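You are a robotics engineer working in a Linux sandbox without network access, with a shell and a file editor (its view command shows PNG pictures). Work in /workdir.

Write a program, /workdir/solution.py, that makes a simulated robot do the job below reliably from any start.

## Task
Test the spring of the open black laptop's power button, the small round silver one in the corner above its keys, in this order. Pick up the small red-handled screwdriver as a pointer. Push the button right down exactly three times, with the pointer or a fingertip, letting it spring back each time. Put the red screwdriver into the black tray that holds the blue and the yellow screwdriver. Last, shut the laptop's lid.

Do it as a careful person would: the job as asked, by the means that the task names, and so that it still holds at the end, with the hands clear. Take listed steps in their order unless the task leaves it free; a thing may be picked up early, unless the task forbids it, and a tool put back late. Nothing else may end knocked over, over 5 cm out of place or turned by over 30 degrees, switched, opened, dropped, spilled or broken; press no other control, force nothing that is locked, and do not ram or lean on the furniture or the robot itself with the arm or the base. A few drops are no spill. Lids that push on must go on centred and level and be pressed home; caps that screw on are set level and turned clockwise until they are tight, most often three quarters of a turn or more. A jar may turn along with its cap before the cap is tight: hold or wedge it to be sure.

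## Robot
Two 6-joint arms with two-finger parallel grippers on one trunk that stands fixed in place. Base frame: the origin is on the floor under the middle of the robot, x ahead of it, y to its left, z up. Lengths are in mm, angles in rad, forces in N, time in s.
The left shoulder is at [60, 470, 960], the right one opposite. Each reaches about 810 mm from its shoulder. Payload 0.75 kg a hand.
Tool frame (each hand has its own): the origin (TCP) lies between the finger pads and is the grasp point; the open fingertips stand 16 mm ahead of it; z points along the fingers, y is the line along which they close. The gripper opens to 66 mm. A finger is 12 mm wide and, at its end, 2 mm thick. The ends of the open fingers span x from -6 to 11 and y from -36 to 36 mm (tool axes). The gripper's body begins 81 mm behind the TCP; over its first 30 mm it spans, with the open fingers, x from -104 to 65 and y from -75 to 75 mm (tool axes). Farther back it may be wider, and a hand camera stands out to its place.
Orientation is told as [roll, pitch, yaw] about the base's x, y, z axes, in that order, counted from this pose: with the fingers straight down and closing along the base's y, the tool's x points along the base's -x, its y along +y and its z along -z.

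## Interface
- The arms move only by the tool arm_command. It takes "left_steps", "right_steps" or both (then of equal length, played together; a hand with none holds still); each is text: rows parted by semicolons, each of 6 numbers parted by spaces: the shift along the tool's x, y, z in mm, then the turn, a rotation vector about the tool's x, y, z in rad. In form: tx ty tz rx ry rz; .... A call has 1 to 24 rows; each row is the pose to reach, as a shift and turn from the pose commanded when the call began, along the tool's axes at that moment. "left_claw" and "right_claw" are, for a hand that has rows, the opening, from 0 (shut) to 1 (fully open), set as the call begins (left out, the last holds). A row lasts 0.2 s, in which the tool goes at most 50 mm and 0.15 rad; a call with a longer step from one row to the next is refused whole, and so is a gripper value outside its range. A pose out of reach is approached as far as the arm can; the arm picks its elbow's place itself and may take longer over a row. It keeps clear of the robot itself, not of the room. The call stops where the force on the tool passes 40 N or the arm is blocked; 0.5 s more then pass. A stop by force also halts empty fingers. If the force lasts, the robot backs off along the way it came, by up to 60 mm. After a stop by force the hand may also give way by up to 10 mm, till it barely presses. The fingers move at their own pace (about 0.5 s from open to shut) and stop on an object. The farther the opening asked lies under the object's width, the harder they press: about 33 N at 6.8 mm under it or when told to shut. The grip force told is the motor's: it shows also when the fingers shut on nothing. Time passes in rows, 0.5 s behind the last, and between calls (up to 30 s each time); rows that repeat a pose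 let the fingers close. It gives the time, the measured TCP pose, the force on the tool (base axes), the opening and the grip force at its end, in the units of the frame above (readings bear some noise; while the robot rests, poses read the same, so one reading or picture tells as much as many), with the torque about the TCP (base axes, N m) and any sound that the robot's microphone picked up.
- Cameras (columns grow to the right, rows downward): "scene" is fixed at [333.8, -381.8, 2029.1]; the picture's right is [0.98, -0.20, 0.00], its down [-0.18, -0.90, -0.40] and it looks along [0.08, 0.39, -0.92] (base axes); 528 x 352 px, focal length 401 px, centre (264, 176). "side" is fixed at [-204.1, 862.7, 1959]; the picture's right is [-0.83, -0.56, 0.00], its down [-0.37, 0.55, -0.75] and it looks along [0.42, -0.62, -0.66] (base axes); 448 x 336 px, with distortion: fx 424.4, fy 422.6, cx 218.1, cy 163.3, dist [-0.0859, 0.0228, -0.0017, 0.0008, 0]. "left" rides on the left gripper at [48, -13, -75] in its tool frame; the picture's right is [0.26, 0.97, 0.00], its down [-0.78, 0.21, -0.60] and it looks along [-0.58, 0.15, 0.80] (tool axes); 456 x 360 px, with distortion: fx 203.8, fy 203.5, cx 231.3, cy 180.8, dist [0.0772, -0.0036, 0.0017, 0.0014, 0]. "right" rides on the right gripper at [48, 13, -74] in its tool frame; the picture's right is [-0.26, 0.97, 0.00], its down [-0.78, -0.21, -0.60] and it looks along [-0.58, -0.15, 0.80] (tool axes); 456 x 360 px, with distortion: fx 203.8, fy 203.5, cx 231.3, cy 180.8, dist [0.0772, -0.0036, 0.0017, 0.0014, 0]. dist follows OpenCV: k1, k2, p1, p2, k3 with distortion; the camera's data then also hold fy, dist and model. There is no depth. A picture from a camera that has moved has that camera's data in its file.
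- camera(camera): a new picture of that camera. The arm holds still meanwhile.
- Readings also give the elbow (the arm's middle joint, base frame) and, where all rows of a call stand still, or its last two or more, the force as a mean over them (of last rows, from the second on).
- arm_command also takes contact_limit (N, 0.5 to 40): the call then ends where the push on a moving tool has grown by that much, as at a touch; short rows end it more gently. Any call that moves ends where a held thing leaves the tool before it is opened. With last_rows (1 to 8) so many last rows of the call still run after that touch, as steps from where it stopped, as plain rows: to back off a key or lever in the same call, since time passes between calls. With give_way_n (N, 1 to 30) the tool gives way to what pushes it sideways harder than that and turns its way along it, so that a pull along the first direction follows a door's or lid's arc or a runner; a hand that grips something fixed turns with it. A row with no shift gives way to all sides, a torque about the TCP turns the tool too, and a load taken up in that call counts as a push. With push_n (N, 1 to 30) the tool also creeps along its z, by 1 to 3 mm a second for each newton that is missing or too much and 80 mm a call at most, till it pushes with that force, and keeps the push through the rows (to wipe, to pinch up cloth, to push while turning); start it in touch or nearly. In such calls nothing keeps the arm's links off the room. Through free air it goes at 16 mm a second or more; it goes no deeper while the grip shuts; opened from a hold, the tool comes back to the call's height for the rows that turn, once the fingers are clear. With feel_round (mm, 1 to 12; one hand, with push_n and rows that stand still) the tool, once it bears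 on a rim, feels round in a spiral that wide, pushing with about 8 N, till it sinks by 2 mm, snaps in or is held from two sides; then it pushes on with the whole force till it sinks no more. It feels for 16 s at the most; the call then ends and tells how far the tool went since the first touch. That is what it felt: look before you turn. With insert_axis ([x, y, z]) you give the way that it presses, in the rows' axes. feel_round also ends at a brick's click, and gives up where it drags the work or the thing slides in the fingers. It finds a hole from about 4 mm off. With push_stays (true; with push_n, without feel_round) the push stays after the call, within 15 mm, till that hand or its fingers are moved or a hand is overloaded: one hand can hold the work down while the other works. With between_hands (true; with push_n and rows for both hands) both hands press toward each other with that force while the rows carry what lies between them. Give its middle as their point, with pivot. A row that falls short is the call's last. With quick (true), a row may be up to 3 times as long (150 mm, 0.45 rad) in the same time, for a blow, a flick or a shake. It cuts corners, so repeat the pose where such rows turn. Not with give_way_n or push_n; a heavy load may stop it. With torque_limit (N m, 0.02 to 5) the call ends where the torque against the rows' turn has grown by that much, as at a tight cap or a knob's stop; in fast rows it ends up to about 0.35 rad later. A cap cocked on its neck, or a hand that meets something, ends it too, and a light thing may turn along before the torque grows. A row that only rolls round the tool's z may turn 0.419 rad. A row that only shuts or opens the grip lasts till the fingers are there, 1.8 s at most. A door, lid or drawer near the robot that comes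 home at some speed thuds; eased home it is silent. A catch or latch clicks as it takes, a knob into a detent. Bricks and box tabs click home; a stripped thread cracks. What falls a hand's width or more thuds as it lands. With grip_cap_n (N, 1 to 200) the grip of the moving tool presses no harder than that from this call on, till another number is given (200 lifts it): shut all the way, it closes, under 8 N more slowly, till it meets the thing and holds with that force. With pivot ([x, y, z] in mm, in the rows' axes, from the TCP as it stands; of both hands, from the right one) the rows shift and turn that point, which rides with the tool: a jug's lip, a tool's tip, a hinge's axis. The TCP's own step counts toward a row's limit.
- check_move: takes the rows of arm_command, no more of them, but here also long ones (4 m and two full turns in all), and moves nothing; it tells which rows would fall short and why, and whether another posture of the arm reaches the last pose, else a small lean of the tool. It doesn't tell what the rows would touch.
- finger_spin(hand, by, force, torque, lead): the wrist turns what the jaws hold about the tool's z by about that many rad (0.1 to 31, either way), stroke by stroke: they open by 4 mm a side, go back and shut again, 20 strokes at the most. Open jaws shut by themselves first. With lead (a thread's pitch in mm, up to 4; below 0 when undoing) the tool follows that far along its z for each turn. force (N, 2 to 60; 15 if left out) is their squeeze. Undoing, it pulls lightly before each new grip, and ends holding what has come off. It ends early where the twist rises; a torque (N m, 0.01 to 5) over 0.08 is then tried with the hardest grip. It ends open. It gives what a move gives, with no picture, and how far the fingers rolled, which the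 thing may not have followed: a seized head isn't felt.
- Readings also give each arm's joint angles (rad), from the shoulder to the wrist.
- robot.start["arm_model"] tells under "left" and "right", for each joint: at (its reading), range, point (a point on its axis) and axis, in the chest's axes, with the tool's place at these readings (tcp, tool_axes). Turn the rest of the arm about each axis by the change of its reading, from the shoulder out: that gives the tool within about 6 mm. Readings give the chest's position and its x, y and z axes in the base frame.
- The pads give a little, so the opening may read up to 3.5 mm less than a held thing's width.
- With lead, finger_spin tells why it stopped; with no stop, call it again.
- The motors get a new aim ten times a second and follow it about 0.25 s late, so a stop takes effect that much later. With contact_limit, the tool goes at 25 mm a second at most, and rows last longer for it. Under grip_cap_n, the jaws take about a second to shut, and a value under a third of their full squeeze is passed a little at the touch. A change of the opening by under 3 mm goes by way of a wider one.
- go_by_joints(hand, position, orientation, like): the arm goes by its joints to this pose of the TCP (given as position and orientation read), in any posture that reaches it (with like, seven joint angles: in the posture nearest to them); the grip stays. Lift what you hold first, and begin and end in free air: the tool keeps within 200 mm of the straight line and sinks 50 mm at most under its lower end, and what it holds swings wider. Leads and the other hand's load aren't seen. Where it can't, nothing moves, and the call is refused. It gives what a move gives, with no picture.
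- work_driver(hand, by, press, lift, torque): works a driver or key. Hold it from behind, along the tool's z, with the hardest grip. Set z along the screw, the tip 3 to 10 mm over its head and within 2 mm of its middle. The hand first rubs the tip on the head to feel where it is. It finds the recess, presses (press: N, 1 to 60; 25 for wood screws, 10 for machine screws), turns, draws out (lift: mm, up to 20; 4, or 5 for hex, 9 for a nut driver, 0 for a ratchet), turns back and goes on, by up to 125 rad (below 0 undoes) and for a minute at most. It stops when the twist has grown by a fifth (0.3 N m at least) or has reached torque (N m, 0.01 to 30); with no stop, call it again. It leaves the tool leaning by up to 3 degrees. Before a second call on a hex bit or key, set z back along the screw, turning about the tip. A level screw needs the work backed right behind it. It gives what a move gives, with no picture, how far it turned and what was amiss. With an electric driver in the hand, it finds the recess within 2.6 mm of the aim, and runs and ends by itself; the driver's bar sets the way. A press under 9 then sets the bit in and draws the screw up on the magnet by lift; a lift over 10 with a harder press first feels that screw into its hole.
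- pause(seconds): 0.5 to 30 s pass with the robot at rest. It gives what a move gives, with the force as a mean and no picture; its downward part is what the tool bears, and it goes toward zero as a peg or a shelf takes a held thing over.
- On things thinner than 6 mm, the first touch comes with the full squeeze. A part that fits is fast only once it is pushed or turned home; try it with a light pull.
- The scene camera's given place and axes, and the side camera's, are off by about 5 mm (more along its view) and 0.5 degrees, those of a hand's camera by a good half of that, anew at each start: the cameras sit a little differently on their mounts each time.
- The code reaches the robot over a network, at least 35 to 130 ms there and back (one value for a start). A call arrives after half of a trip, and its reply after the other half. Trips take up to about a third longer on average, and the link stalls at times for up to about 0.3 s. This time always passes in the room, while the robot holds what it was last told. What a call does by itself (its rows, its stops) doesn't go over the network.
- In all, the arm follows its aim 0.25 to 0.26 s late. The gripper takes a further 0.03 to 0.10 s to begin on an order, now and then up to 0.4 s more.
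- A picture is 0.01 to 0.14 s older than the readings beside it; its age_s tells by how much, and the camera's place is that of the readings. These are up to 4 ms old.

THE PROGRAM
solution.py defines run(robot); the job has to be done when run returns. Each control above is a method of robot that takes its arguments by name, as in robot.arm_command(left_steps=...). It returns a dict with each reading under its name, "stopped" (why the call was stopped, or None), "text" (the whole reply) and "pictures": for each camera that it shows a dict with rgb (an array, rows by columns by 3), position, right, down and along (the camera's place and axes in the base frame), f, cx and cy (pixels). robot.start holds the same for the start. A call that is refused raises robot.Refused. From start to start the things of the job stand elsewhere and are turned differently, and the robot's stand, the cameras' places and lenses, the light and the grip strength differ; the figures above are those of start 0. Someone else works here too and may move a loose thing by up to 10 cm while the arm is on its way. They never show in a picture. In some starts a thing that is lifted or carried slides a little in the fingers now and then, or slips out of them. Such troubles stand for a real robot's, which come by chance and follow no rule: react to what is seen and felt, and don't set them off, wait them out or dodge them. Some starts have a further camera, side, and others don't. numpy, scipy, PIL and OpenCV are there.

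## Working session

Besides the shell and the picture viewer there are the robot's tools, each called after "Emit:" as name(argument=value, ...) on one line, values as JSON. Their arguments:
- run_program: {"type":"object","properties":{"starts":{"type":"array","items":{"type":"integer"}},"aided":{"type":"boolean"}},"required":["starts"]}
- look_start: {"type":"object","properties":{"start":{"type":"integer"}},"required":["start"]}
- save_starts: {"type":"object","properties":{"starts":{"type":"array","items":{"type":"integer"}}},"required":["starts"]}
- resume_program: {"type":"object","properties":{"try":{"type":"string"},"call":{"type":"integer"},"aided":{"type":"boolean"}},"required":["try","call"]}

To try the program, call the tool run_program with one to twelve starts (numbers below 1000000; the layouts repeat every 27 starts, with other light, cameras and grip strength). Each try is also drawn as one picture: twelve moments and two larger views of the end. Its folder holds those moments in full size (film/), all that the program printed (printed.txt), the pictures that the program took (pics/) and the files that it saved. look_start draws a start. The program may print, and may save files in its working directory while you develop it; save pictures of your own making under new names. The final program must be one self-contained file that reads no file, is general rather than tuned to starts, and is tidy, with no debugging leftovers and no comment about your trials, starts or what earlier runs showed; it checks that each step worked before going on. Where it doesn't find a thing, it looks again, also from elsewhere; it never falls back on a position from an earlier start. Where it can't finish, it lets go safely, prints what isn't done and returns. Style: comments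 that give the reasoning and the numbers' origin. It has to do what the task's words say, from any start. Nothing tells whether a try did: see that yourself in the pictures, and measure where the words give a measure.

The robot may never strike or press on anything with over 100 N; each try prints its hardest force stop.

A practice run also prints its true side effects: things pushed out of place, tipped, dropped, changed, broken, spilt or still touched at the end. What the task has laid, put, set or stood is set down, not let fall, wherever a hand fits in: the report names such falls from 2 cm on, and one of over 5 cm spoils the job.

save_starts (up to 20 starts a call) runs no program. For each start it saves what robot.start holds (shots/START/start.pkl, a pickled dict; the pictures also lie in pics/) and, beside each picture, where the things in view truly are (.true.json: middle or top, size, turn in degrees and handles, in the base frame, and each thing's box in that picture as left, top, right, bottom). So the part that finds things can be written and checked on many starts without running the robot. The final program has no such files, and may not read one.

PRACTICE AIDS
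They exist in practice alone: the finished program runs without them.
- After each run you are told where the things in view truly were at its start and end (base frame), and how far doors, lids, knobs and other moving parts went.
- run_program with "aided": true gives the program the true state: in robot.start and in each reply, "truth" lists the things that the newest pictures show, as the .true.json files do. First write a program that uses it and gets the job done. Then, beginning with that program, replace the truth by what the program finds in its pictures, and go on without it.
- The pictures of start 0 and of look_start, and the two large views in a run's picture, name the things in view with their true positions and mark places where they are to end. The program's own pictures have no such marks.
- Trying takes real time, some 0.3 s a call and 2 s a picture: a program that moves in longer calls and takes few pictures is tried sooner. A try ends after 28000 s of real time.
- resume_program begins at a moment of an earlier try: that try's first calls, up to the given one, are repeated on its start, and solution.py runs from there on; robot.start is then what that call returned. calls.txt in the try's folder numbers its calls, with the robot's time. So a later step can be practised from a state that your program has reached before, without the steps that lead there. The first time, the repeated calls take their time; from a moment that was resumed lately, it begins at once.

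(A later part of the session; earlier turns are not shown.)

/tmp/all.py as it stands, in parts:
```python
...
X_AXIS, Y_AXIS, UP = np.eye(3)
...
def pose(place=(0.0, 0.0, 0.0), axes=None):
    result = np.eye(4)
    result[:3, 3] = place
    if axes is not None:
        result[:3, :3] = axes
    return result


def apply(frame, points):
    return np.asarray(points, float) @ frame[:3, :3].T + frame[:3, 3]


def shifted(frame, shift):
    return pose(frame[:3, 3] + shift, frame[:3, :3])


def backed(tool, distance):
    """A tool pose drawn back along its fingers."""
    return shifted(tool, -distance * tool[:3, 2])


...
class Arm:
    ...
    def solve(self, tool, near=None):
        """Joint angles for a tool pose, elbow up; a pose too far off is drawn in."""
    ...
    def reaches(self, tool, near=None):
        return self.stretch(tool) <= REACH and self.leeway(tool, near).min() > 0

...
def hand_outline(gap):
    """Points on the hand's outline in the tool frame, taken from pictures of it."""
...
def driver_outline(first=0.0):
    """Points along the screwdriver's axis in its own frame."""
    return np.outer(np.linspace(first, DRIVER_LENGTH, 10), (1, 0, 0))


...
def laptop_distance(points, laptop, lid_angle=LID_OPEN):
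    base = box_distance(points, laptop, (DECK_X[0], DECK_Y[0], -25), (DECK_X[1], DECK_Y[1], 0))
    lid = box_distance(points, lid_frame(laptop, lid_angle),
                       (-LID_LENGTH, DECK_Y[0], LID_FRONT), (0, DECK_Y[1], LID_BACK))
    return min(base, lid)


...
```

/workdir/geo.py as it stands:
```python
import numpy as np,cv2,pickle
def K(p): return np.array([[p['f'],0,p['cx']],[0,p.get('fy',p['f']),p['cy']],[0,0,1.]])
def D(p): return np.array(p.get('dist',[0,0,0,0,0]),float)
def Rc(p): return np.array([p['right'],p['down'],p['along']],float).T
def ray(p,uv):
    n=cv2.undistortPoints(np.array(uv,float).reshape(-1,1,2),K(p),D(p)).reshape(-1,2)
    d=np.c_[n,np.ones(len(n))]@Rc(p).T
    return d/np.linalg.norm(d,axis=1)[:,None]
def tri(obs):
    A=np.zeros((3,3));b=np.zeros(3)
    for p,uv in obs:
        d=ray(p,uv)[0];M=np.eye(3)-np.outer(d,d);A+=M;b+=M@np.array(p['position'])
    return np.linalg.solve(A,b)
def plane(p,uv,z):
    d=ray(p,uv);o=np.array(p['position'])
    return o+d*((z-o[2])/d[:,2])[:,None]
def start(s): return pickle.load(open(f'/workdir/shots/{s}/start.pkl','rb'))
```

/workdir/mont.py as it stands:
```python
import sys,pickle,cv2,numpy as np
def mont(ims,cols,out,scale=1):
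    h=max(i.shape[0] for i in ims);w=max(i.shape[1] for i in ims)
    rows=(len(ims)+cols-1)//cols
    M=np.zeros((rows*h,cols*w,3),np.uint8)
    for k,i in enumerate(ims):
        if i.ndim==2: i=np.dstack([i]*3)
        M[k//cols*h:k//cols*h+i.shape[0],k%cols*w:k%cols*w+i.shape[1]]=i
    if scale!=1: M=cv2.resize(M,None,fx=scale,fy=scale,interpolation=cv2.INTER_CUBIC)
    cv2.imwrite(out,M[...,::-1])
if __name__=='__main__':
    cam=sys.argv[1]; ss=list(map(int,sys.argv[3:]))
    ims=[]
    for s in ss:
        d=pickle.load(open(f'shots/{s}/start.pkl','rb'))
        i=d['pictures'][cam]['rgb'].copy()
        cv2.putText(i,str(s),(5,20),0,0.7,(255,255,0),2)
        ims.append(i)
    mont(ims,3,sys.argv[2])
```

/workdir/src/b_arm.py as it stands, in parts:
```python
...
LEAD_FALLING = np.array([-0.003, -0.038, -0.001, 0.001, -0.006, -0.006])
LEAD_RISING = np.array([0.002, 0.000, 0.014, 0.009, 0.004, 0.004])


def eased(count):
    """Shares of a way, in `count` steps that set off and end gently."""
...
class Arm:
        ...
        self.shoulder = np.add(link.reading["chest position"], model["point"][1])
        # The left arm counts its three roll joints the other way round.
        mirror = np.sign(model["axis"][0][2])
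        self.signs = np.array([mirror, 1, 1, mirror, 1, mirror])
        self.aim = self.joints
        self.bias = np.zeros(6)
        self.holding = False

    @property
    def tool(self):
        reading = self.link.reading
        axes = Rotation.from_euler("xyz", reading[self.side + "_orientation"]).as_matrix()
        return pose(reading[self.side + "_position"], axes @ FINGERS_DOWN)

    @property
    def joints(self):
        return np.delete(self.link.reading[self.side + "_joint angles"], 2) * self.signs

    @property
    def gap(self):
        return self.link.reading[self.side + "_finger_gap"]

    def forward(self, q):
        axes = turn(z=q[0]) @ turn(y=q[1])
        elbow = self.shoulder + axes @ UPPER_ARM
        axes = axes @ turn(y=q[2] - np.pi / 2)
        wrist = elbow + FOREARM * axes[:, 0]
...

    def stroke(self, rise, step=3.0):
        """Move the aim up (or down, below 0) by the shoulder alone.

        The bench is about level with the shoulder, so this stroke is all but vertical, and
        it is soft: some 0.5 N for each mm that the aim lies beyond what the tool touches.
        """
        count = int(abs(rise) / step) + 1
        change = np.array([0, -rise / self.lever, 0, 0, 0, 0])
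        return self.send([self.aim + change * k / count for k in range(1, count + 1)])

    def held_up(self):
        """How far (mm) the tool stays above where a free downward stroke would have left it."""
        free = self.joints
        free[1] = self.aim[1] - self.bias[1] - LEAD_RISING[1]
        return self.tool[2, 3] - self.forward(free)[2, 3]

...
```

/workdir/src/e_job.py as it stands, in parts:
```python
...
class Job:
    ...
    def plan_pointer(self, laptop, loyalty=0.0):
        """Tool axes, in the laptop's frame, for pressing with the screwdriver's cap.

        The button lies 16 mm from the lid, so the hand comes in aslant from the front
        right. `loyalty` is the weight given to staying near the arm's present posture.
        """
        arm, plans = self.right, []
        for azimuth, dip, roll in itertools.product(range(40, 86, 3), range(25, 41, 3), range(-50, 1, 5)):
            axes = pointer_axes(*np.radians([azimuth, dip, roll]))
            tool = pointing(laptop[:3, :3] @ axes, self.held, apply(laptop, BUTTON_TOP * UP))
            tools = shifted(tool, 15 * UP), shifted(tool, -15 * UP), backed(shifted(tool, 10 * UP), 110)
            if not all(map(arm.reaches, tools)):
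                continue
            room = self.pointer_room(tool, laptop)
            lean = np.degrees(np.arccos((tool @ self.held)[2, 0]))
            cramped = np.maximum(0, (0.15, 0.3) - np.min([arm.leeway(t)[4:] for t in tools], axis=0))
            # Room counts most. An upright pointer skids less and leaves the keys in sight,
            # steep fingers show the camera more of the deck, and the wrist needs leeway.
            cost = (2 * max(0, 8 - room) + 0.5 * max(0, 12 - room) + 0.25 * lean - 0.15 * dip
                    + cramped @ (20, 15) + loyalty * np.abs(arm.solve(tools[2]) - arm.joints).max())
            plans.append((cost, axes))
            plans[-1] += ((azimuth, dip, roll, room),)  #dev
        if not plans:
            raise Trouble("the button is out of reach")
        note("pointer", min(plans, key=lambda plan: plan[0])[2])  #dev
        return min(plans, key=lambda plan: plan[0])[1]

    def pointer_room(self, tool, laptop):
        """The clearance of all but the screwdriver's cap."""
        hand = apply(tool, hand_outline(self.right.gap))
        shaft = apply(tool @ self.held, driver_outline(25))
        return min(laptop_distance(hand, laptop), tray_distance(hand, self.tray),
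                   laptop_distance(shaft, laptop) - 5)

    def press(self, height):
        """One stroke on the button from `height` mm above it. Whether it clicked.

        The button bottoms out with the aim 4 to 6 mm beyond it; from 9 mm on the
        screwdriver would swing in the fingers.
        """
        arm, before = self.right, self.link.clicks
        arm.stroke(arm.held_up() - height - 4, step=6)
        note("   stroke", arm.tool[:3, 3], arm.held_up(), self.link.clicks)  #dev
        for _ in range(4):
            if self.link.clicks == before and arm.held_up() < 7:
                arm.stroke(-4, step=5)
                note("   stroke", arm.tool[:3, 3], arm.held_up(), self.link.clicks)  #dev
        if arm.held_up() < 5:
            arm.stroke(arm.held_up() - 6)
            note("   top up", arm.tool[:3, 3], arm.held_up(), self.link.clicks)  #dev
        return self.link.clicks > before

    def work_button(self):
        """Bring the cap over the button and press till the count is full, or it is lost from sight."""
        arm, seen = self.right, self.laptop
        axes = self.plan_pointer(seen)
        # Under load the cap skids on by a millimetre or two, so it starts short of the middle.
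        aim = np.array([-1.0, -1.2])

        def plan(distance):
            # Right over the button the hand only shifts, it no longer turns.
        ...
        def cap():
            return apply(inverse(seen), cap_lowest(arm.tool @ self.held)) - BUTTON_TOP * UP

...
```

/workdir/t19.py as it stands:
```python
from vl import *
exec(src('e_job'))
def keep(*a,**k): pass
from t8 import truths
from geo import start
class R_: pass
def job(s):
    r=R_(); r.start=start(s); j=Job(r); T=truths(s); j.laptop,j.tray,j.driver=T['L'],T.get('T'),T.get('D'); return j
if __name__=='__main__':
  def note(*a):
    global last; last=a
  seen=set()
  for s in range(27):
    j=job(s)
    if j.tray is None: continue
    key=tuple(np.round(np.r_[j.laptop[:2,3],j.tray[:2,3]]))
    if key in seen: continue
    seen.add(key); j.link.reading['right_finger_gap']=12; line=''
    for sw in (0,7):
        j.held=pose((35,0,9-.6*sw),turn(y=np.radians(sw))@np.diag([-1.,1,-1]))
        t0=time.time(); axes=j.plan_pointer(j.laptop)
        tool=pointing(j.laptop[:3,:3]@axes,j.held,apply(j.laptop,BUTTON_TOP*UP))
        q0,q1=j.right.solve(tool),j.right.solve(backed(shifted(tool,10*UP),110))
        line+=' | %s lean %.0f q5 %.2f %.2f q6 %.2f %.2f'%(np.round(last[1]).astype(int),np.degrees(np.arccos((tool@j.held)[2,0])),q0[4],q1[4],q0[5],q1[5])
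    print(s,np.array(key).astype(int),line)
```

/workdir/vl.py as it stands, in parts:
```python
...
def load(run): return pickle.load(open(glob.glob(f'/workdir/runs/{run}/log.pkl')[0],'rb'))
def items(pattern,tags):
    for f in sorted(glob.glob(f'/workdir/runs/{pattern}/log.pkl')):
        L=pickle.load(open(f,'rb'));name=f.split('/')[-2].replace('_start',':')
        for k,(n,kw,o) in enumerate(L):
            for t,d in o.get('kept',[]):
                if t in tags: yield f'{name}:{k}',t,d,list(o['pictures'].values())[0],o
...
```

```bash
cd /workdir && python - <<'E'
import pickle,numpy as np,glob,json
for run,f in (('023_start2','log2'),('023_start0','log2'),('021_start2','log'),('021_start0','log')):
    L=pickle.load(open(f'/workdir/runs/{run}/{f}.pkl','rb')); seen=[]
    for k,(n,kw,o) in enumerate(L):
        for t in o.get('truth') or []:
            if ('jack' in t['name'] or t['name']=='repair mat') and 'centre' in t:
                key=(t['name'],tuple(np.round(t['centre'])),t.get('yaw'))
                if key not in seen: seen.append(key); print(run,k,key,t.get('size'))
for f in sorted(glob.glob('/workdir/shots/*/pics/*.true.json')):
    d=json.load(open(f)); d=d if isinstance(d,list) else d.get('things',[])
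    for t in d:
        if 'jack' in t['name']: print(f,t)
E
```

```text
023_start2 7 ('jack socket', (np.float64(709.0), np.float64(-216.0), np.float64(886.0)), 18.0) [16.0, 13.0, 11.0]
023_start2 20 ('repair mat', (np.float64(522.0), np.float64(91.0), np.float64(881.0)), -106.0) [356.0, 242.0, 3.0]
023_start2 52 ('repair mat', (np.float64(523.0), np.float64(91.0), np.float64(881.0)), -106.0) [356.0, 242.0, 3.0]
023_start2 112 ('repair mat', (np.float64(523.0), np.float64(91.0), np.float64(881.0)), -105.0) [356.0, 242.0, 3.0]
023_start2 121 ('repair mat', (np.float64(524.0), np.float64(91.0), np.float64(881.0)), -105.0) [356.0, 242.0, 3.0]
023_start2 135 ('repair mat', (np.float64(524.0), np.float64(92.0), np.float64(881.0)), -105.0) [356.0, 242.0, 3.0]
023_start2 144 ('jack socket', (np.float64(675.0), np.float64(48.0), np.float64(887.0)), -26.0) [11.0, 12.0, 10.0]
023_start2 145 ('jack socket', (np.float64(675.0), np.float64(48.0), np.float64(887.0)), -14.0) [11.0, 12.0, 10.0]
023_start2 147 ('repair mat', (np.float64(525.0), np.float64(92.0), np.float64(881.0)), -105.0) [356.0, 242.0, 3.0]
023_start2 148 ('jack socket', (np.float64(675.0), np.float64(48.0), np.float64(887.0)), -20.0) [11.0, 12.0, 10.0]
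023_start2 149 ('jack socket', (np.float64(675.0), np.float64(48.0), np.float64(887.0)), -25.0) [11.0, 12.0, 10.0]
023_start2 152 ('jack socket', (np.float64(675.0), np.float64(48.0), np.float64(887.0)), -18.0) [11.0, 12.0, 10.0]
023_start2 153 ('jack socket', (np.float64(675.0), np.float64(48.0), np.float64(887.0)), -13.0) [11.0, 12.0, 10.0]
023_start0 9 ('jack socket', (np.float64(759.0), np.float64(-116.0), np.float64(886.0)), 18.0) [16.0, 13.0, 11.0]
023_start0 21 ('repair mat', (np.float64(572.0), np.float64(191.0), np.float64(881.0)), -106.0) [356.0, 242.0, 3.0]
023_start0 91 ('repair mat', (np.float64(573.0), np.float64(191.0), np.float64(881.0)), -106.0) [356.0, 242.0, 3.0]
021_start2 5 ('jack socket', (np.float64(709.0), np.float64(-216.0), np.float64(886.0)), 18.0) [16.0, 13.0, 11.0]
021_start2 24 ('repair mat', (np.float64(522.0), np.float64(91.0), np.float64(881.0)), -106.0) [356.0, 242.0, 3.0]
021_start2 83 ('repair mat', (np.float64(523.0), np.float64(90.0), np.float64(881.0)), -106.0) [356.0, 242.0, 3.0]
021_start0 13 ('jack socket', (np.float64(759.0), np.float64(-116.0), np.float64(886.0)), 18.0) [16.0, 13.0, 11.0]
021_start0 25 ('repair mat', (np.float64(572.0), np.float64(191.0), np.float64(881.0)), -106.0) [356.0, 242.0, 3.0]
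021_start0 90 ('repair mat', (np.float64(573.0), np.float64(190.0), np.float64(881.0)), -106.0) [356.0, 242.0, 3.0]
```

View /workdir/runs/023_start2/film.png

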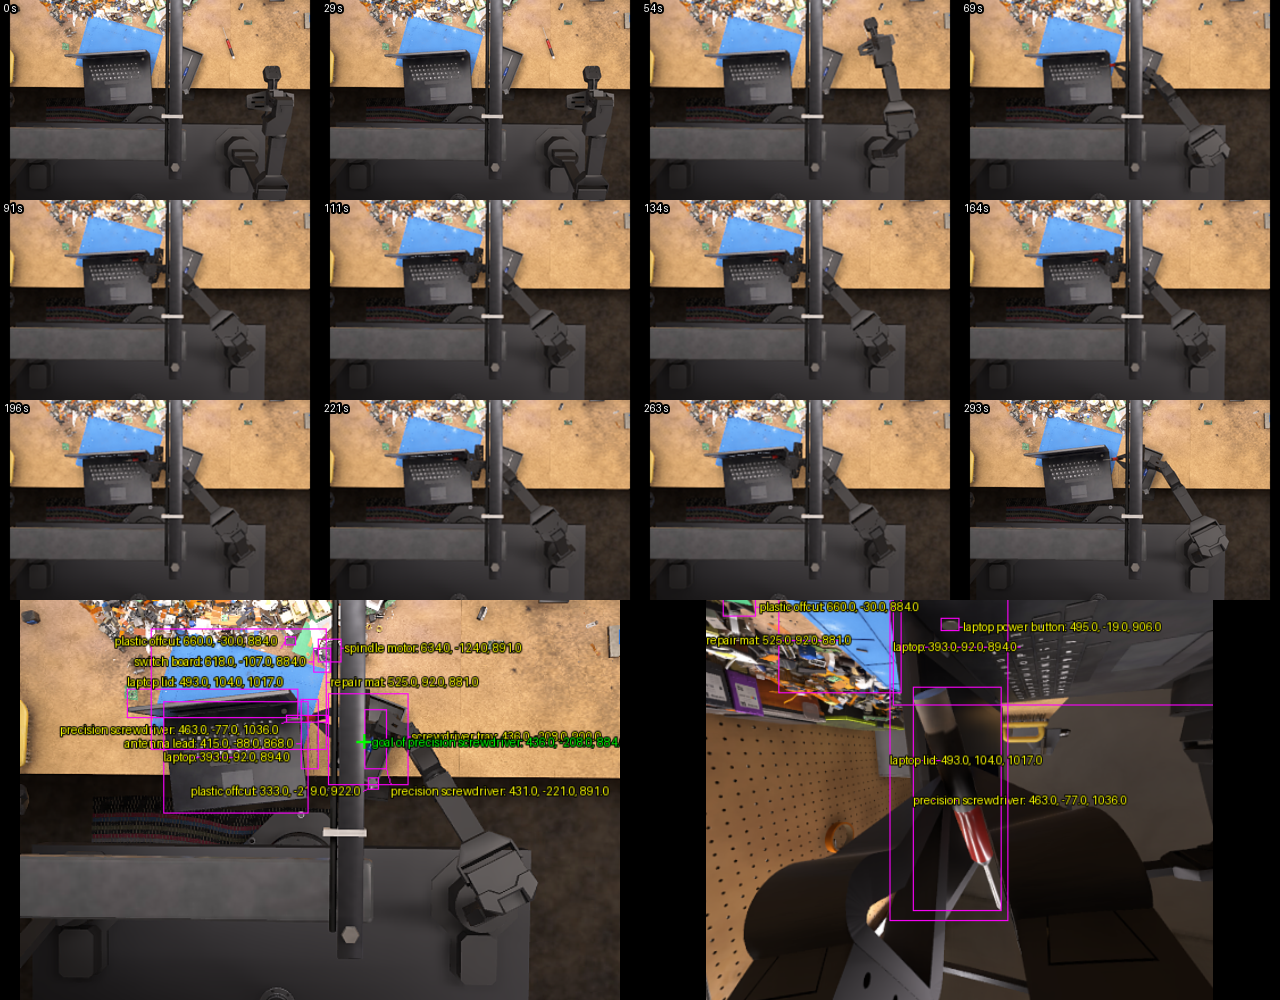

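```bash
cd /workdir && export OMP_NUM_THREADS=1 OPENBLAS_NUM_THREADS=1 && cat > t22.py <<'E'
from vl import *
def dense(gap):
    pts=[]
    for line in (((5,2,16),(22,26,-44),(16,42,-56),(10,45,-60)),((-5,2,16),(-27,27,-44),(-27,60,-70))):
        for a,b in zip(line,line[1:]): pts+=list(np.linspace(a,b,20))
    pts=np.array(pts)+(0,gap/2,0); return np.vstack([pts,pts*(1,-1,1)])
for f in sorted(glob.glob('runs/023*/log2.pkl')):
    L=pickle.load(open(f,'rb')); out=[]
    for k,(n,kw,o) in enumerate(L):
        for t,d in o.get('kept',[]):
            if t=='locate' and d['thing']=='the laptop' and d['spread']<3.5:
                tool,held,lap=d['tool'],d['held'],d['found']
                t2=tool@pose((0,held[1,3],0))
                P=dense(12); dd=[laptop_distance(apply(t2,[p]),lap) for p in P]
                out.append((laptop_distance(apply(tool,hand_outline(12)),lap),laptop_distance(apply(t2,hand_outline(12)),lap),min(dd),laptop_distance(apply(tool@held,driver_outline(25)),lap),*P[np.argmin(dd)]))
    out=np.array(out); print(f); print(out[::4].round(1))
E
python t22.py
```

```text
runs/023_start0/log2.pkl
[[  6.7   8.4  -1.3  16.3 -27.  -55.6 -61.8]
 [  6.3   8.1  -2.1  16.6 -27.  -57.3 -63.2]
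 [  6.5   7.9  -3.5  16.8 -27.  -62.5 -67.3]
 [  2.6   4.5  -3.5  14.3 -27.  -57.3 -63.2]
 [  5.2   7.1  -3.6  16.1 -27.  -60.8 -65.9]
 [  5.3   7.   -3.6  15.9 -27.  -59.1 -64.5]
 [  4.3   6.2  -3.6   7.6 -27.  -57.3 -63.2]]
runs/023_start2/log2.pkl
[[  8.9   6.2   3.5  15.8 -27.  -39.9 -49.5]
 [ 11.4   8.5   5.9  18.9 -27.  -39.9 -49.5]
 [ 10.4   7.4   4.6  18.8 -27.  -41.7 -50.8]
 [  9.2   6.1   3.6  18.5 -27.  -39.9 -49.5]
 [  7.6   4.4   1.2  17.9 -27.  -38.2 -48.1]
 [  7.3   4.3   3.6  17.7 -27.  -34.7 -45.4]
 [  6.1   3.3   0.6  17.1 -27.  -34.7 -45.4]
 [  6.9   4.2   2.   17.3 -27.  -33.  -44. ]]
runs/023_start7/log2.pkl
[[  8.4   9.2   6.5  16.7 -27.  -39.9 -49.5]
 [  7.9   8.9   8.9  16.3 -27.  -38.2 -48.1]
 [  6.8   7.7   6.4  15.4 -27.  -36.5 -46.7]
 [  6.3   7.6   5.7  15.7 -27.  -36.5 -46.7]
 [  6.    7.3   5.2  15.5 -27.  -36.5 -46.7]
 [  6.2   7.1   4.7  15.4 -27.  -36.5 -46.7]
 [  5.4   6.4   3.3  10.6 -27.  -36.5 -46.7]
 [  3.6   4.8   0.5   5.3 -27.  -38.2 -48.1]]
runs/023_start9/log2.pkl
[[  7.4   6.    1.4  14.9 -27.  -46.9 -54.9]
 [  8.7   7.5   3.8  16.5 -27.  -46.9 -54.9]
 [  7.8   6.7   1.4  16.  -27.  -48.6 -56.3]
 [  9.1   8.    0.3  17.8 -27.  -50.4 -57.7]
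 [  4.7   3.8  -1.7  12.2 -27.  -50.4 -57.7]
 [  4.7   4.   -3.5   7.8 -27.  -50.4 -57.7]
 [  5.5   4.7  -3.7   2.6 -27.  -45.2 -53.6]]
```

```bash
cd /workdir && export OMP_NUM_THREADS=1 OPENBLAS_NUM_THREADS=1 && python - <<'E'
p='/workdir/src/e_job.py'; s=open(p).read()
s=s.replace("cost = (2 * max(0, 8 - room) + 0.5 * max(0, 12 - room) + 0.25 * lean","cost = (2.5 * max(0, 10 - room) + 0.7 * max(0, 13 - room) + 0.25 * lean")
s=s.replace('''        """The clearance of all but the screwdriver's cap."""
        hand = apply(tool, hand_outline(self.right.gap))
''','''        """The clearance of all but the screwdriver's cap.

        The screwdriver truly lies midway between the fingers. Where it seems not to, the
        camera sits askew on its mount, and the hand is shifted by as much against what it sees.
        """
        hand = apply(tool, hand_outline(self.right.gap) + self.held[1, 3] * Y_AXIS)
''')
old=s[s.index('    def press(self, height):'):s.index('    def work_button(self):')]
new='''    def press(self, height):
        """One stroke on the button from `height` mm above it. Whether it clicked.

        The button gives way at about 1 N, and from 3 N on the screwdriver begins to swing in
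        the fingers. A stroke that ends near 1 N leaves the button hovering, and it may click
        twice. So the stroke runs on without a halt to 3.5 N, of which friction takes up to 1.5.
        """
        arm, before = self.right, self.link.clicks
        arm.stroke(arm.held_up() - height - 3.5 / arm.stiffness, step=8)
        note("   stroke", arm.tool[:3, 3], arm.held_up() * arm.stiffness, self.link.clicks)  #dev
        for _ in range(2):
            # No click and little push: the button lies lower than it seemed to.
            if self.link.clicks == before and arm.held_up() * arm.stiffness < 2.2:
                arm.stroke(arm.held_up() - 4 / arm.stiffness, step=8)
                note("   stroke", arm.tool[:3, 3], arm.held_up() * arm.stiffness, self.link.clicks)  #dev
        return self.link.clicks > before

'''
s=s.replace(old,new)
open(p,'w').write(s)
p='/workdir/src/b_arm.py'; s=open(p).read()
s=s.replace('''    def stroke(self, rise, step=3.0):
        """Move the aim up (or down, below 0) by the shoulder alone.

        The bench is about level with the shoulder, so this stroke is all but vertical, and
        it is soft: some 0.5 N for each mm that the aim lies beyond what the tool touches.
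        """''','''    @property
    def stiffness(self):
        """The push (N) for each mm that a stroke's aim lies beyond what the tool touches."""
        return SHOULDER_STIFFNESS / self.lever**2

    def stroke(self, rise, step=3.0):
        """Move the aim up (or down, below 0) by the shoulder alone.

        The bench is about level with the shoulder, so this stroke is all but vertical, and
        it is soft: 0.2 to 0.5 N a millimetre.
        """''')
s=s.replace('''LEAD_RISING = np.array([0.002, 0.000, 0.014, 0.009, 0.004, 0.004])
''','''LEAD_RISING = np.array([0.002, 0.000, 0.014, 0.009, 0.004, 0.004])
# N mm/rad: how the force reading grows with the shoulder's lead.
SHOULDER_STIFFNESS = 110e3
''')
open(p,'w').write(s)
E
python t19.py | sed -n '1,12p;17p'
```

```text
0 [ 529   76  544 -124]  | [ 67  25 -50  13] lean 54 q5 0.43 0.49 q6 -2.29 -2.56 | [ 67  28 -50  11] lean 60 q5 0.46 0.49 q6 -2.07 -2.34
1 [ 479  -74  482 -241]  | [ 58  28 -30   9] lean 40 q5 0.38 0.47 q6 -2.61 -2.39 | [ 61  25 -35  10] lean 47 q5 0.47 0.57 q6 -2.82 -2.66
2 [ 479  -24  436 -208]  | [ 61  28 -35  10] lean 44 q5 0.35 0.44 q6 -2.53 -2.42 | [ 61  25 -35  10] lean 47 q5 0.38 0.47 q6 -2.74 -2.65
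3 [ 479  -74  469 -250]  | [ 61  28 -35  10] lean 44 q5 0.43 0.54 q6 -2.66 -2.48 | [ 61  25 -35  10] lean 47 q5 0.47 0.57 q6 -2.82 -2.66
4 [ 529  -24  532 -191]  | [ 55  28 -35  10] lean 44 q5 0.28 0.35 q6 -2.31 -2.31 | [ 61  25 -35  10] lean 47 q5 0.42 0.52 q6 -2.49 -2.51
6 [ 479   26  482 -141]  | [ 61  31 -30   8] lean 42 q5 0.29 0.36 q6 -1.87 -1.91 | [ 61  25 -35  10] lean 47 q5 0.30 0.37 q6 -2.57 -2.60
7 [ 429  -74  432 -241]  | [ 61  31 -30   8] lean 42 q5 0.35 0.45 q6 -2.56 -2.21 | [ 52  25 -50  10] lean 58 q5 0.36 0.31 q6 2.59 2.86
8 [ 529  -74  497 -279]  | [ 58  28 -35  11] lean 44 q5 0.42 0.53 q6 -2.48 -2.40 | [ 61  25 -35  10] lean 47 q5 0.50 0.62 q6 -2.62 -2.56
10 [529  76 532 -91]  | [ 58  34 -50  10] lean 58 q5 0.43 0.39 q6 -1.45 -1.64 | [ 61  25 -35  10] lean 47 q5 0.32 0.35 q6 -1.87 -2.26
11 [ 529  -74  532 -241]  | [ 55  28 -35  10] lean 44 q5 0.36 0.45 q6 -2.51 -2.41 | [ 61  25 -35  10] lean 47 q5 0.50 0.62 q6 -2.62 -2.57
12 [ 429  -24  419 -282]  | [ 61  28 -35  10] lean 44 q5 0.31 0.36 q6 -2.80 -2.52 | [ 64  31 -50  10] lean 61 q5 0.31 0.40 q6 -2.82 -2.56
13 [ 479  -74  452 -270]  | [ 61  28 -35  10] lean 44 q5 0.43 0.54 q6 -2.66 -2.48 | [ 61  25 -35  10] lean 47 q5 0.47 0.57 q6 -2.82 -2.66
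19 [ 429 -124  432 -291]  | [ 61  31 -30   8] lean 42 q5 0.44 0.58 q6 -2.63 -2.28 | [ 52  28 -50  10] lean 60 q5 0.36 0.33 q6 2.80 -2.97
```

```bash
cd /workdir && export OMP_NUM_THREADS=1 OPENBLAS_NUM_THREADS=1 && python - <<'E'
p='/workdir/src/e_job.py'; s=open(p).read()
old=s[s.index("            tools = shifted(tool, 15 * UP), shifted(tool, -15 * UP), backed"):s.index("            plans.append((cost, axes))")]
new='''            vantage = backed(shifted(tool, 10 * UP), 110)
            joints = arm.solve(vantage)
            tools = vantage, shifted(tool, 15 * UP), shifted(tool, -15 * UP)
            if not all(arm.reaches(t, joints) for t in tools):
                continue
            room = self.pointer_room(tool, laptop)
            lean = np.degrees(np.arccos((tool @ self.held)[2, 0]))
            leeway = np.min([arm.leeway(t, joints)[3:] for t in tools], axis=0)
            # Room counts most. An upright pointer leaves the keys in sight, steep fingers
            # show the camera more of the deck, and the wrist needs leeway for corrections.
            cost = (2.5 * max(0, 10 - room) + 0.7 * max(0, 13 - room) + 0.25 * lean - 0.15 * dip
                    + np.maximum(0, (0.4, 0.15, 0.3) - leeway) @ (15, 20, 15)
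                    + loyalty * np.abs(joints - arm.joints).max())
'''
s=s.replace(old,new)
open(p,'w').write(s)
E
python t19.py | sed -n '1,12p;17p'
```

```text
0 [ 529   76  544 -124]  | [ 67  25 -50  13] lean 54 q5 0.43 0.49 q6 -2.29 -2.56 | [ 67  28 -50  11] lean 60 q5 0.46 0.49 q6 -2.07 -2.34
1 [ 479  -74  482 -241]  | [ 58  28 -30   9] lean 40 q5 0.38 0.47 q6 -2.61 -2.39 | [ 61  25 -35  10] lean 47 q5 0.47 0.57 q6 -2.82 -2.66
2 [ 479  -24  436 -208]  | [ 61  28 -35  10] lean 44 q5 0.35 0.44 q6 -2.53 -2.42 | [ 61  25 -35  10] lean 47 q5 0.38 0.47 q6 -2.74 -2.65
3 [ 479  -74  469 -250]  | [ 61  28 -35  10] lean 44 q5 0.43 0.54 q6 -2.66 -2.48 | [ 61  25 -35  10] lean 47 q5 0.47 0.57 q6 -2.82 -2.66
4 [ 529  -24  532 -191]  | [ 55  28 -35  10] lean 44 q5 0.28 0.35 q6 -2.31 -2.31 | [ 61  25 -35  10] lean 47 q5 0.42 0.52 q6 -2.49 -2.51
6 [ 479   26  482 -141]  | [ 61  31 -30   8] lean 42 q5 0.29 0.36 q6 -1.87 -1.91 | [ 61  25 -35  10] lean 47 q5 0.30 0.37 q6 -2.57 -2.60
7 [ 429  -74  432 -241]  | [ 61  31 -30   8] lean 42 q5 0.35 0.45 q6 -2.56 -2.21 | [ 61  28 -35   9] lean 49 q5 0.39 0.46 q6 -2.87 -2.55
8 [ 529  -74  497 -279]  | [ 58  28 -35  11] lean 44 q5 0.42 0.53 q6 -2.48 -2.40 | [ 61  25 -35  10] lean 47 q5 0.50 0.62 q6 -2.62 -2.56
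10 [529  76 532 -91]  | [ 58  34 -50  10] lean 58 q5 0.43 0.39 q6 -1.45 -1.64 | [ 61  25 -35  10] lean 47 q5 0.32 0.35 q6 -1.87 -2.26
11 [ 529  -74  532 -241]  | [ 55  28 -35  10] lean 44 q5 0.36 0.45 q6 -2.51 -2.41 | [ 61  25 -35  10] lean 47 q5 0.50 0.62 q6 -2.62 -2.57
12 [ 429  -24  419 -282]  | [ 61  28 -35  10] lean 44 q5 0.31 0.36 q6 -2.80 -2.52 | [ 64  31 -50  10] lean 61 q5 0.31 0.40 q6 -2.82 -2.56
13 [ 479  -74  452 -270]  | [ 61  28 -35  10] lean 44 q5 0.43 0.54 q6 -2.66 -2.48 | [ 61  25 -35  10] lean 47 q5 0.47 0.57 q6 -2.82 -2.66
19 [ 429 -124  432 -291]  | [ 61  31 -30   8] lean 42 q5 0.44 0.58 q6 -2.63 -2.28 | [ 61  28 -30   8] lean 45 q5 0.49 0.60 q6 -2.79 -2.46
```

```bash
cd /workdir && export OMP_NUM_THREADS=1 OPENBLAS_NUM_THREADS=1 && tail -14 runs/021_start7/notes.txt | cut -c1-200; python - <<'E'
import pickle,numpy as np,glob
np.set_printoptions(precision=1,suppress=True,linewidth=200)
for r in ('021_start7','021_start0'):
  L=pickle.load(open(f'/workdir/runs/{r}/log.pkl','rb'))
  for k,(n,kw,o) in enumerate(L):
    if 'left_steps' in kw:
        lid=[t for t in o.get('truth') or [] if t['name']=='laptop lid']
        print(k,o['clock'],len(kw['left_steps'].split(';')),o['left_position'],o['left_force'],[l for l in o['text'].splitlines() if l.startswith('heard')],[(t.get('centre'),{a:b for a,b in t.items() if a not in('name','centre','size','box','yaw')}) for t in lid])
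E
```

```text
[86] look_at [ 433.7 -249.2  877.1] 300 75 0
[86] travel right 2 2.63 [ 410.9 -359.9 1072.9]
[90] inspect 0.58 [ 432.4 -262.8  858.4]
[90] stowed 0.66
[90] inside [ 69.4 -11.4  15.3] [-84.6  -9.5  12.5]
[90] travel right 2 -103.93 [ 310.2 -470.  1109.9]
[93] find the laptop 0.53 [435.  -83.1 905.4] 3.40
[93] travel left 2 -21.38 [ 487.5  261.2 1093.8]
[96] behind t=227 at [ 492.2  170.7 1091.8] err [-0.6 -0.6 -2. ] ang 0.8 qerr [-3  3 -6 14  0 -8] bias [  1   0   1 -12   1   3] F [-15.3, 6.2, -3.9] gap 0.0
[103]    !! None ['heard: thud']
[105]    stroke 932.70 14.90 3 [-7.5, 7.9, 20.9]
[105] closed True t=265 at [359.6 159.  932.7] err [ 0.8 -0.1  0.4] ang 1.8 qerr [  2  -6  18 -44 -26  47] bias [  1   0   1 -12   1   3] F [-7.5, 7.9, 20.9] gap 0.0
[107] travel left 2 -76.43 [ 310.2  470.  1109.9]
[111] keys 0.05
94 222.0 20 [420.7, 318.2, 1106.4] [-12.1, 2.1, -4.4] [] [([433.0, 50.0, 1017.0], {'handles': [[425.0, 49.0, 1127.0]], 'moves': 'turns', 'axis': [-0.06, 1.0, 0.0], 'pivot': [440.0, 50.0, 910.0], 'now': 85.2, 'shut_open': [0.0, 120.0]})]
95 224.8 11 [485.3, 262.2, 1092.1] [-15.5, 3.3, -3.0] [] [([433.0, 50.0, 1017.0], {'handles': [[425.0, 49.0, 1127.0]], 'moves': 'turns', 'axis': [-0.06, 1.0, 0.0], 'pivot': [440.0, 50.0, 910.0], 'now': 85.2, 'shut_open': [0.0, 120.0]})]
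96 227.2 9 [492.2, 170.7, 1091.8] [-15.3, 6.2, -3.9] [] [([433.0, 50.0, 1017.0], {'handles': [[425.0, 49.0, 1127.0]], 'moves': 'turns', 'axis': [-0.06, 1.0, 0.0], 'pivot': [440.0, 50.0, 910.0], 'now': 85.2, 'shut_open': [0.0, 120.0]})]
97 231.8 20 [431.0, 171.5, 1102.6] [19.3, -2.0, 2.7] [] [([426.0, 51.0, 1020.0], {'handles': [[412.0, 51.0, 1129.0]], 'moves': 'turns', 'axis': [-0.06, 1.0, -0.01], 'pivot': [439.0, 50.0, 913.0], 'now': 84.0, 'shut_open': [0.0, 120.0]})]
98 236.4 20 [366.9, 165.4, 1089.3] [17.6, -3.3, 2.9] [] [([392.0, 48.0, 1010.0], {'handles': [[342.0, 46.0, 1108.0]], 'moves': 'turns', 'axis': [-0.06, 1.0, -0.01], 'pivot': [438.0, 50.0, 913.0], 'now': 64.9, 'shut_open': [0.0, 120.0]})]
99 241.0 20 [330.0, 161.7, 1037.8] [3.1, 1.4, 7.5] [] [([364.0, 46.0, 990.0], {'handles': [[286.0, 42.0, 1069.0]], 'moves': 'turns', 'axis': [-0.06, 1.0, -0.01], 'pivot': [438.0, 50.0, 913.0], 'now': 46.7, 'shut_open': [0.0, 120.0]})]
100 245.6 20 [339.7, 160.6, 976.6] [-6.9, 6.6, 2.1] [] [([341.0, 44.0, 959.0], {'handles': [[241.0, 39.0, 1005.0]], 'moves': 'turns', 'axis': [-0.06, 1.0, -0.01], 'pivot': [438.0, 50.0, 913.0], 'now': 26.0, 'shut_open': [0.0, 120.0]})]
101 250.2 20 [357.3, 162.1, 948.7] [-10.9, 7.5, 0.4] [] [([333.0, 44.0, 934.0], {'handles': [[225.0, 37.0, 954.0]], 'moves': 'turns', 'axis': [-0.06, 1.0, -0.01], 'pivot': [438.0, 50.0, 913.0], 'now': 12.0, 'shut_open': [0.0, 120.0]})]
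102 254.8 20 [359.0, 161.5, 938.7] [1.4, 1.5, 6.7] [] [([331.0, 43.0, 920.0], {'handles': [[221.0, 36.0, 926.0]], 'moves': 'turns', 'axis': [-0.06, 1.0, -0.01], 'pivot': [438.0, 50.0, 913.0], 'now': 4.4, 'shut_open': [0.0, 120.0]})]
103 259.4 20 [358.3, 160.9, 932.8] [2.0, 1.9, 11.0] ['heard: thud'] [([331.0, 43.0, 912.0], {'handles': [[221.0, 36.0, 909.0]], 'moves': 'turns', 'axis': [-0.06, 1.0, -0.01], 'pivot': [438.0, 50.0, 913.0], 'now': -0.0, 'shut_open': [0.0, 120.0]})]
104 264.1 20 [359.5, 159.2, 932.7] [-1.2, 6.5, 20.5] [] [([331.0, 42.0, 912.0], {'handles': [[221.0, 35.0, 909.0]], 'moves': 'turns', 'axis': [-0.06, 1.0, -0.01], 'pivot': [439.0, 48.0, 913.0], 'now': -0.0, 'shut_open': [0.0, 120.0]})]
105 265.3 3 [359.6, 159.0, 932.7] [-7.5, 7.9, 20.9] [] [([332.0, 42.0, 912.0], {'handles': [[221.0, 35.0, 909.0]], 'moves': 'turns', 'axis': [-0.06, 1.0, -0.01], 'pivot': [439.0, 48.0, 913.0], 'now': -0.0, 'shut_open': [0.0, 120.0]})]
106 267.5 8 [358.6, 159.8, 940.4] [12.9, -9.8, -3.4] [] [([332.0, 42.0, 912.0], {'handles': [[221.0, 35.0, 909.0]], 'moves': 'turns', 'axis': [-0.06, 1.0, -0.01], 'pivot': [439.0, 48.0, 913.0], 'now': -0.0, 'shut_open': [0.0, 120.0]})]
107 270.3 11 [346.9, 241.0, 1031.8] [1.2, -2.4, -9.8] [] [([332.0, 42.0, 912.0], {'handles': [[221.0, 35.0, 909.0]], 'moves': 'turns', 'axis': [-0.06, 1.0, -0.01], 'pivot': [439.0, 48.0, 913.0], 'now': -0.0, 'shut_open': [0.0, 120.0]})]
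108 275.1 20 [324.0, 424.1, 1090.9] [1.4, -0.4, -9.1] [] [([332.0, 42.0, 912.0], {'handles': [[221.0, 35.0, 909.0]], 'moves': 'turns', 'axis': [-0.06, 1.0, -0.01], 'pivot': [439.0, 48.0, 913.0], 'now': -0.0, 'shut_open': [0.0, 120.0]})]
109 277.1 7 [307.1, 469.4, 1112.7] [1.7, 1.1, -8.9] [] [([332.0, 42.0, 912.0], {'handles': [[221.0, 35.0, 909.0]], 'moves': 'turns', 'axis': [-0.06, 1.0, -0.01], 'pivot': [439.0, 48.0, 913.0], 'now': -0.0, 'shut_open': [0.0, 120.0]})]
80 168.8 20 [394.7, 424.6, 1242.4] [-12.4, -5.7, -11.7] [] [([533.0, 200.0, 1017.0], {'handles': [[524.0, 199.0, 1127.0]], 'moves': 'turns', 'axis': [-0.06, 1.0, 0.0], 'pivot': [540.0, 200.0, 910.0], 'now': 85.2, 'shut_open': [0.0, 120.0]})]
81 173.1 19 [572.6, 423.5, 1093.2] [-21.2, -5.8, -4.2] [] [([533.0, 200.0, 1017.0], {'handles': [[524.0, 199.0, 1127.0]], 'moves': 'turns', 'axis': [-0.06, 1.0, 0.0], 'pivot': [540.0, 200.0, 910.0], 'now': 85.2, 'shut_open': [0.0, 120.0]})]
82 175.4 9 [579.0, 333.8, 1090.9] [23.6, 4.1, 2.4] [] [([533.0, 200.0, 1017.0], {'handles': [[524.0, 199.0, 1127.0]], 'moves': 'turns', 'axis': [-0.06, 1.0, 0.0], 'pivot': [540.0, 200.0, 910.0], 'now': 85.2, 'shut_open': [0.0, 120.0]})]
83 180.1 20 [515.8, 331.4, 1100.8] [21.4, 2.3, 1.6] [] [([521.0, 200.0, 1019.0], {'handles': [[500.0, 200.0, 1127.0]], 'moves': 'turns', 'axis': [-0.06, 1.0, -0.01], 'pivot': [539.0, 200.0, 913.0], 'now': 80.9, 'shut_open': [0.0, 120.0]})]
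84 184.6 20 [451.5, 325.6, 1090.5] [18.5, 3.8, 2.7] [] [([487.0, 198.0, 1007.0], {'handles': [[433.0, 196.0, 1104.0]], 'moves': 'turns', 'axis': [-0.06, 1.0, -0.01], 'pivot': [538.0, 200.0, 913.0], 'now': 62.2, 'shut_open': [0.0, 120.0]})]
85 189.2 20 [415.3, 321.1, 1039.5] [1.1, 2.5, 6.5] [] [([461.0, 196.0, 987.0], {'handles': [[380.0, 192.0, 1062.0]], 'moves': 'turns', 'axis': [-0.06, 1.0, -0.01], 'pivot': [538.0, 200.0, 913.0], 'now': 44.4, 'shut_open': [0.0, 120.0]})]
86 193.7 20 [425.4, 319.9, 977.9] [-11.9, 1.8, -0.8] [] [([440.0, 194.0, 957.0], {'handles': [[339.0, 188.0, 1000.0]], 'moves': 'turns', 'axis': [-0.06, 1.0, -0.01], 'pivot': [538.0, 200.0, 913.0], 'now': 24.6, 'shut_open': [0.0, 120.0]})]
87 198.2 20 [443.6, 320.7, 950.0] [-13.3, 0.7, 0.7] [] [([433.0, 194.0, 935.0], {'handles': [[325.0, 187.0, 955.0]], 'moves': 'turns', 'axis': [-0.06, 1.0, -0.01], 'pivot': [538.0, 200.0, 913.0], 'now': 12.2, 'shut_open': [0.0, 120.0]})]
88 202.8 20 [445.5, 319.8, 940.9] [2.7, 1.1, 5.8] [] [([431.0, 193.0, 923.0], {'handles': [[322.0, 187.0, 933.0]], 'moves': 'turns', 'axis': [-0.06, 1.0, -0.01], 'pivot': [538.0, 200.0, 913.0], 'now': 6.2, 'shut_open': [0.0, 120.0]})]
89 207.4 20 [444.2, 319.6, 931.4] [3.3, 1.5, 7.9] [] [([431.0, 193.0, 912.0], {'handles': [[321.0, 186.0, 909.0]], 'moves': 'turns', 'axis': [-0.06, 1.0, -0.01], 'pivot': [538.0, 200.0, 913.0], 'now': -0.0, 'shut_open': [0.0, 120.0]})]
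90 211.9 20 [444.9, 319.2, 931.3] [1.0, 5.3, 20.9] [] [([431.0, 193.0, 912.0], {'handles': [[321.0, 186.0, 909.0]], 'moves': 'turns', 'axis': [-0.06, 1.0, -0.01], 'pivot': [539.0, 199.0, 913.0], 'now': -0.0, 'shut_open': [0.0, 120.0]})]
91 213.1 3 [445.3, 318.9, 931.3] [1.6, 6.5, 23.3] [] [([432.0, 192.0, 912.0], {'handles': [[321.0, 186.0, 909.0]], 'moves': 'turns', 'axis': [-0.06, 1.0, -0.01], 'pivot': [539.0, 199.0, 913.0], 'now': -0.0, 'shut_open': [0.0, 120.0]})]
92 214.3 3 [445.4, 318.7, 931.3] [-6.2, 6.2, 23.7] [] [([432.0, 192.0, 912.0], {'handles': [[321.0, 186.0, 909.0]], 'moves': 'turns', 'axis': [-0.06, 1.0, -0.01], 'pivot': [539.0, 199.0, 913.0], 'now': -0.0, 'shut_open': [0.0, 120.0]})]
93 216.4 8 [444.6, 318.9, 939.5] [12.5, 0.6, -2.2] [] [([432.0, 192.0, 912.0], {'handles': [[321.0, 185.0, 909.0]], 'moves': 'turns', 'axis': [-0.06, 1.0, -0.01], 'pivot': [539.0, 198.0, 913.0], 'now': -0.0, 'shut_open': [0.0, 120.0]})]
94 219.2 11 [431.7, 396.1, 1034.6] [1.3, -1.4, -8.3] [] [([432.0, 192.0, 912.0], {'handles': [[321.0, 185.0, 909.0]], 'moves': 'turns', 'axis': [-0.06, 1.0, -0.01], 'pivot': [539.0, 198.0, 913.0], 'now': -0.0, 'shut_open': [0.0, 120.0]})]
95 224.0 20 [338.5, 444.1, 1088.2] [3.1, 1.1, -6.9] [] [([432.0, 192.0, 912.0], {'handles': [[321.0, 185.0, 909.0]], 'moves': 'turns', 'axis': [-0.06, 1.0, -0.01], 'pivot': [539.0, 198.0, 913.0], 'now': -0.0, 'shut_open': [0.0, 120.0]})]
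96 226.3 9 [306.7, 469.5, 1114.3] [3.4, -0.8, -3.5] [] [([432.0, 192.0, 912.0], {'handles': [[321.0, 185.0, 909.0]], 'moves': 'turns', 'axis': [-0.06, 1.0, -0.01], 'pivot': [539.0, 198.0, 913.0], 'now': -0.0, 'shut_open': [0.0, 120.0]})]
```

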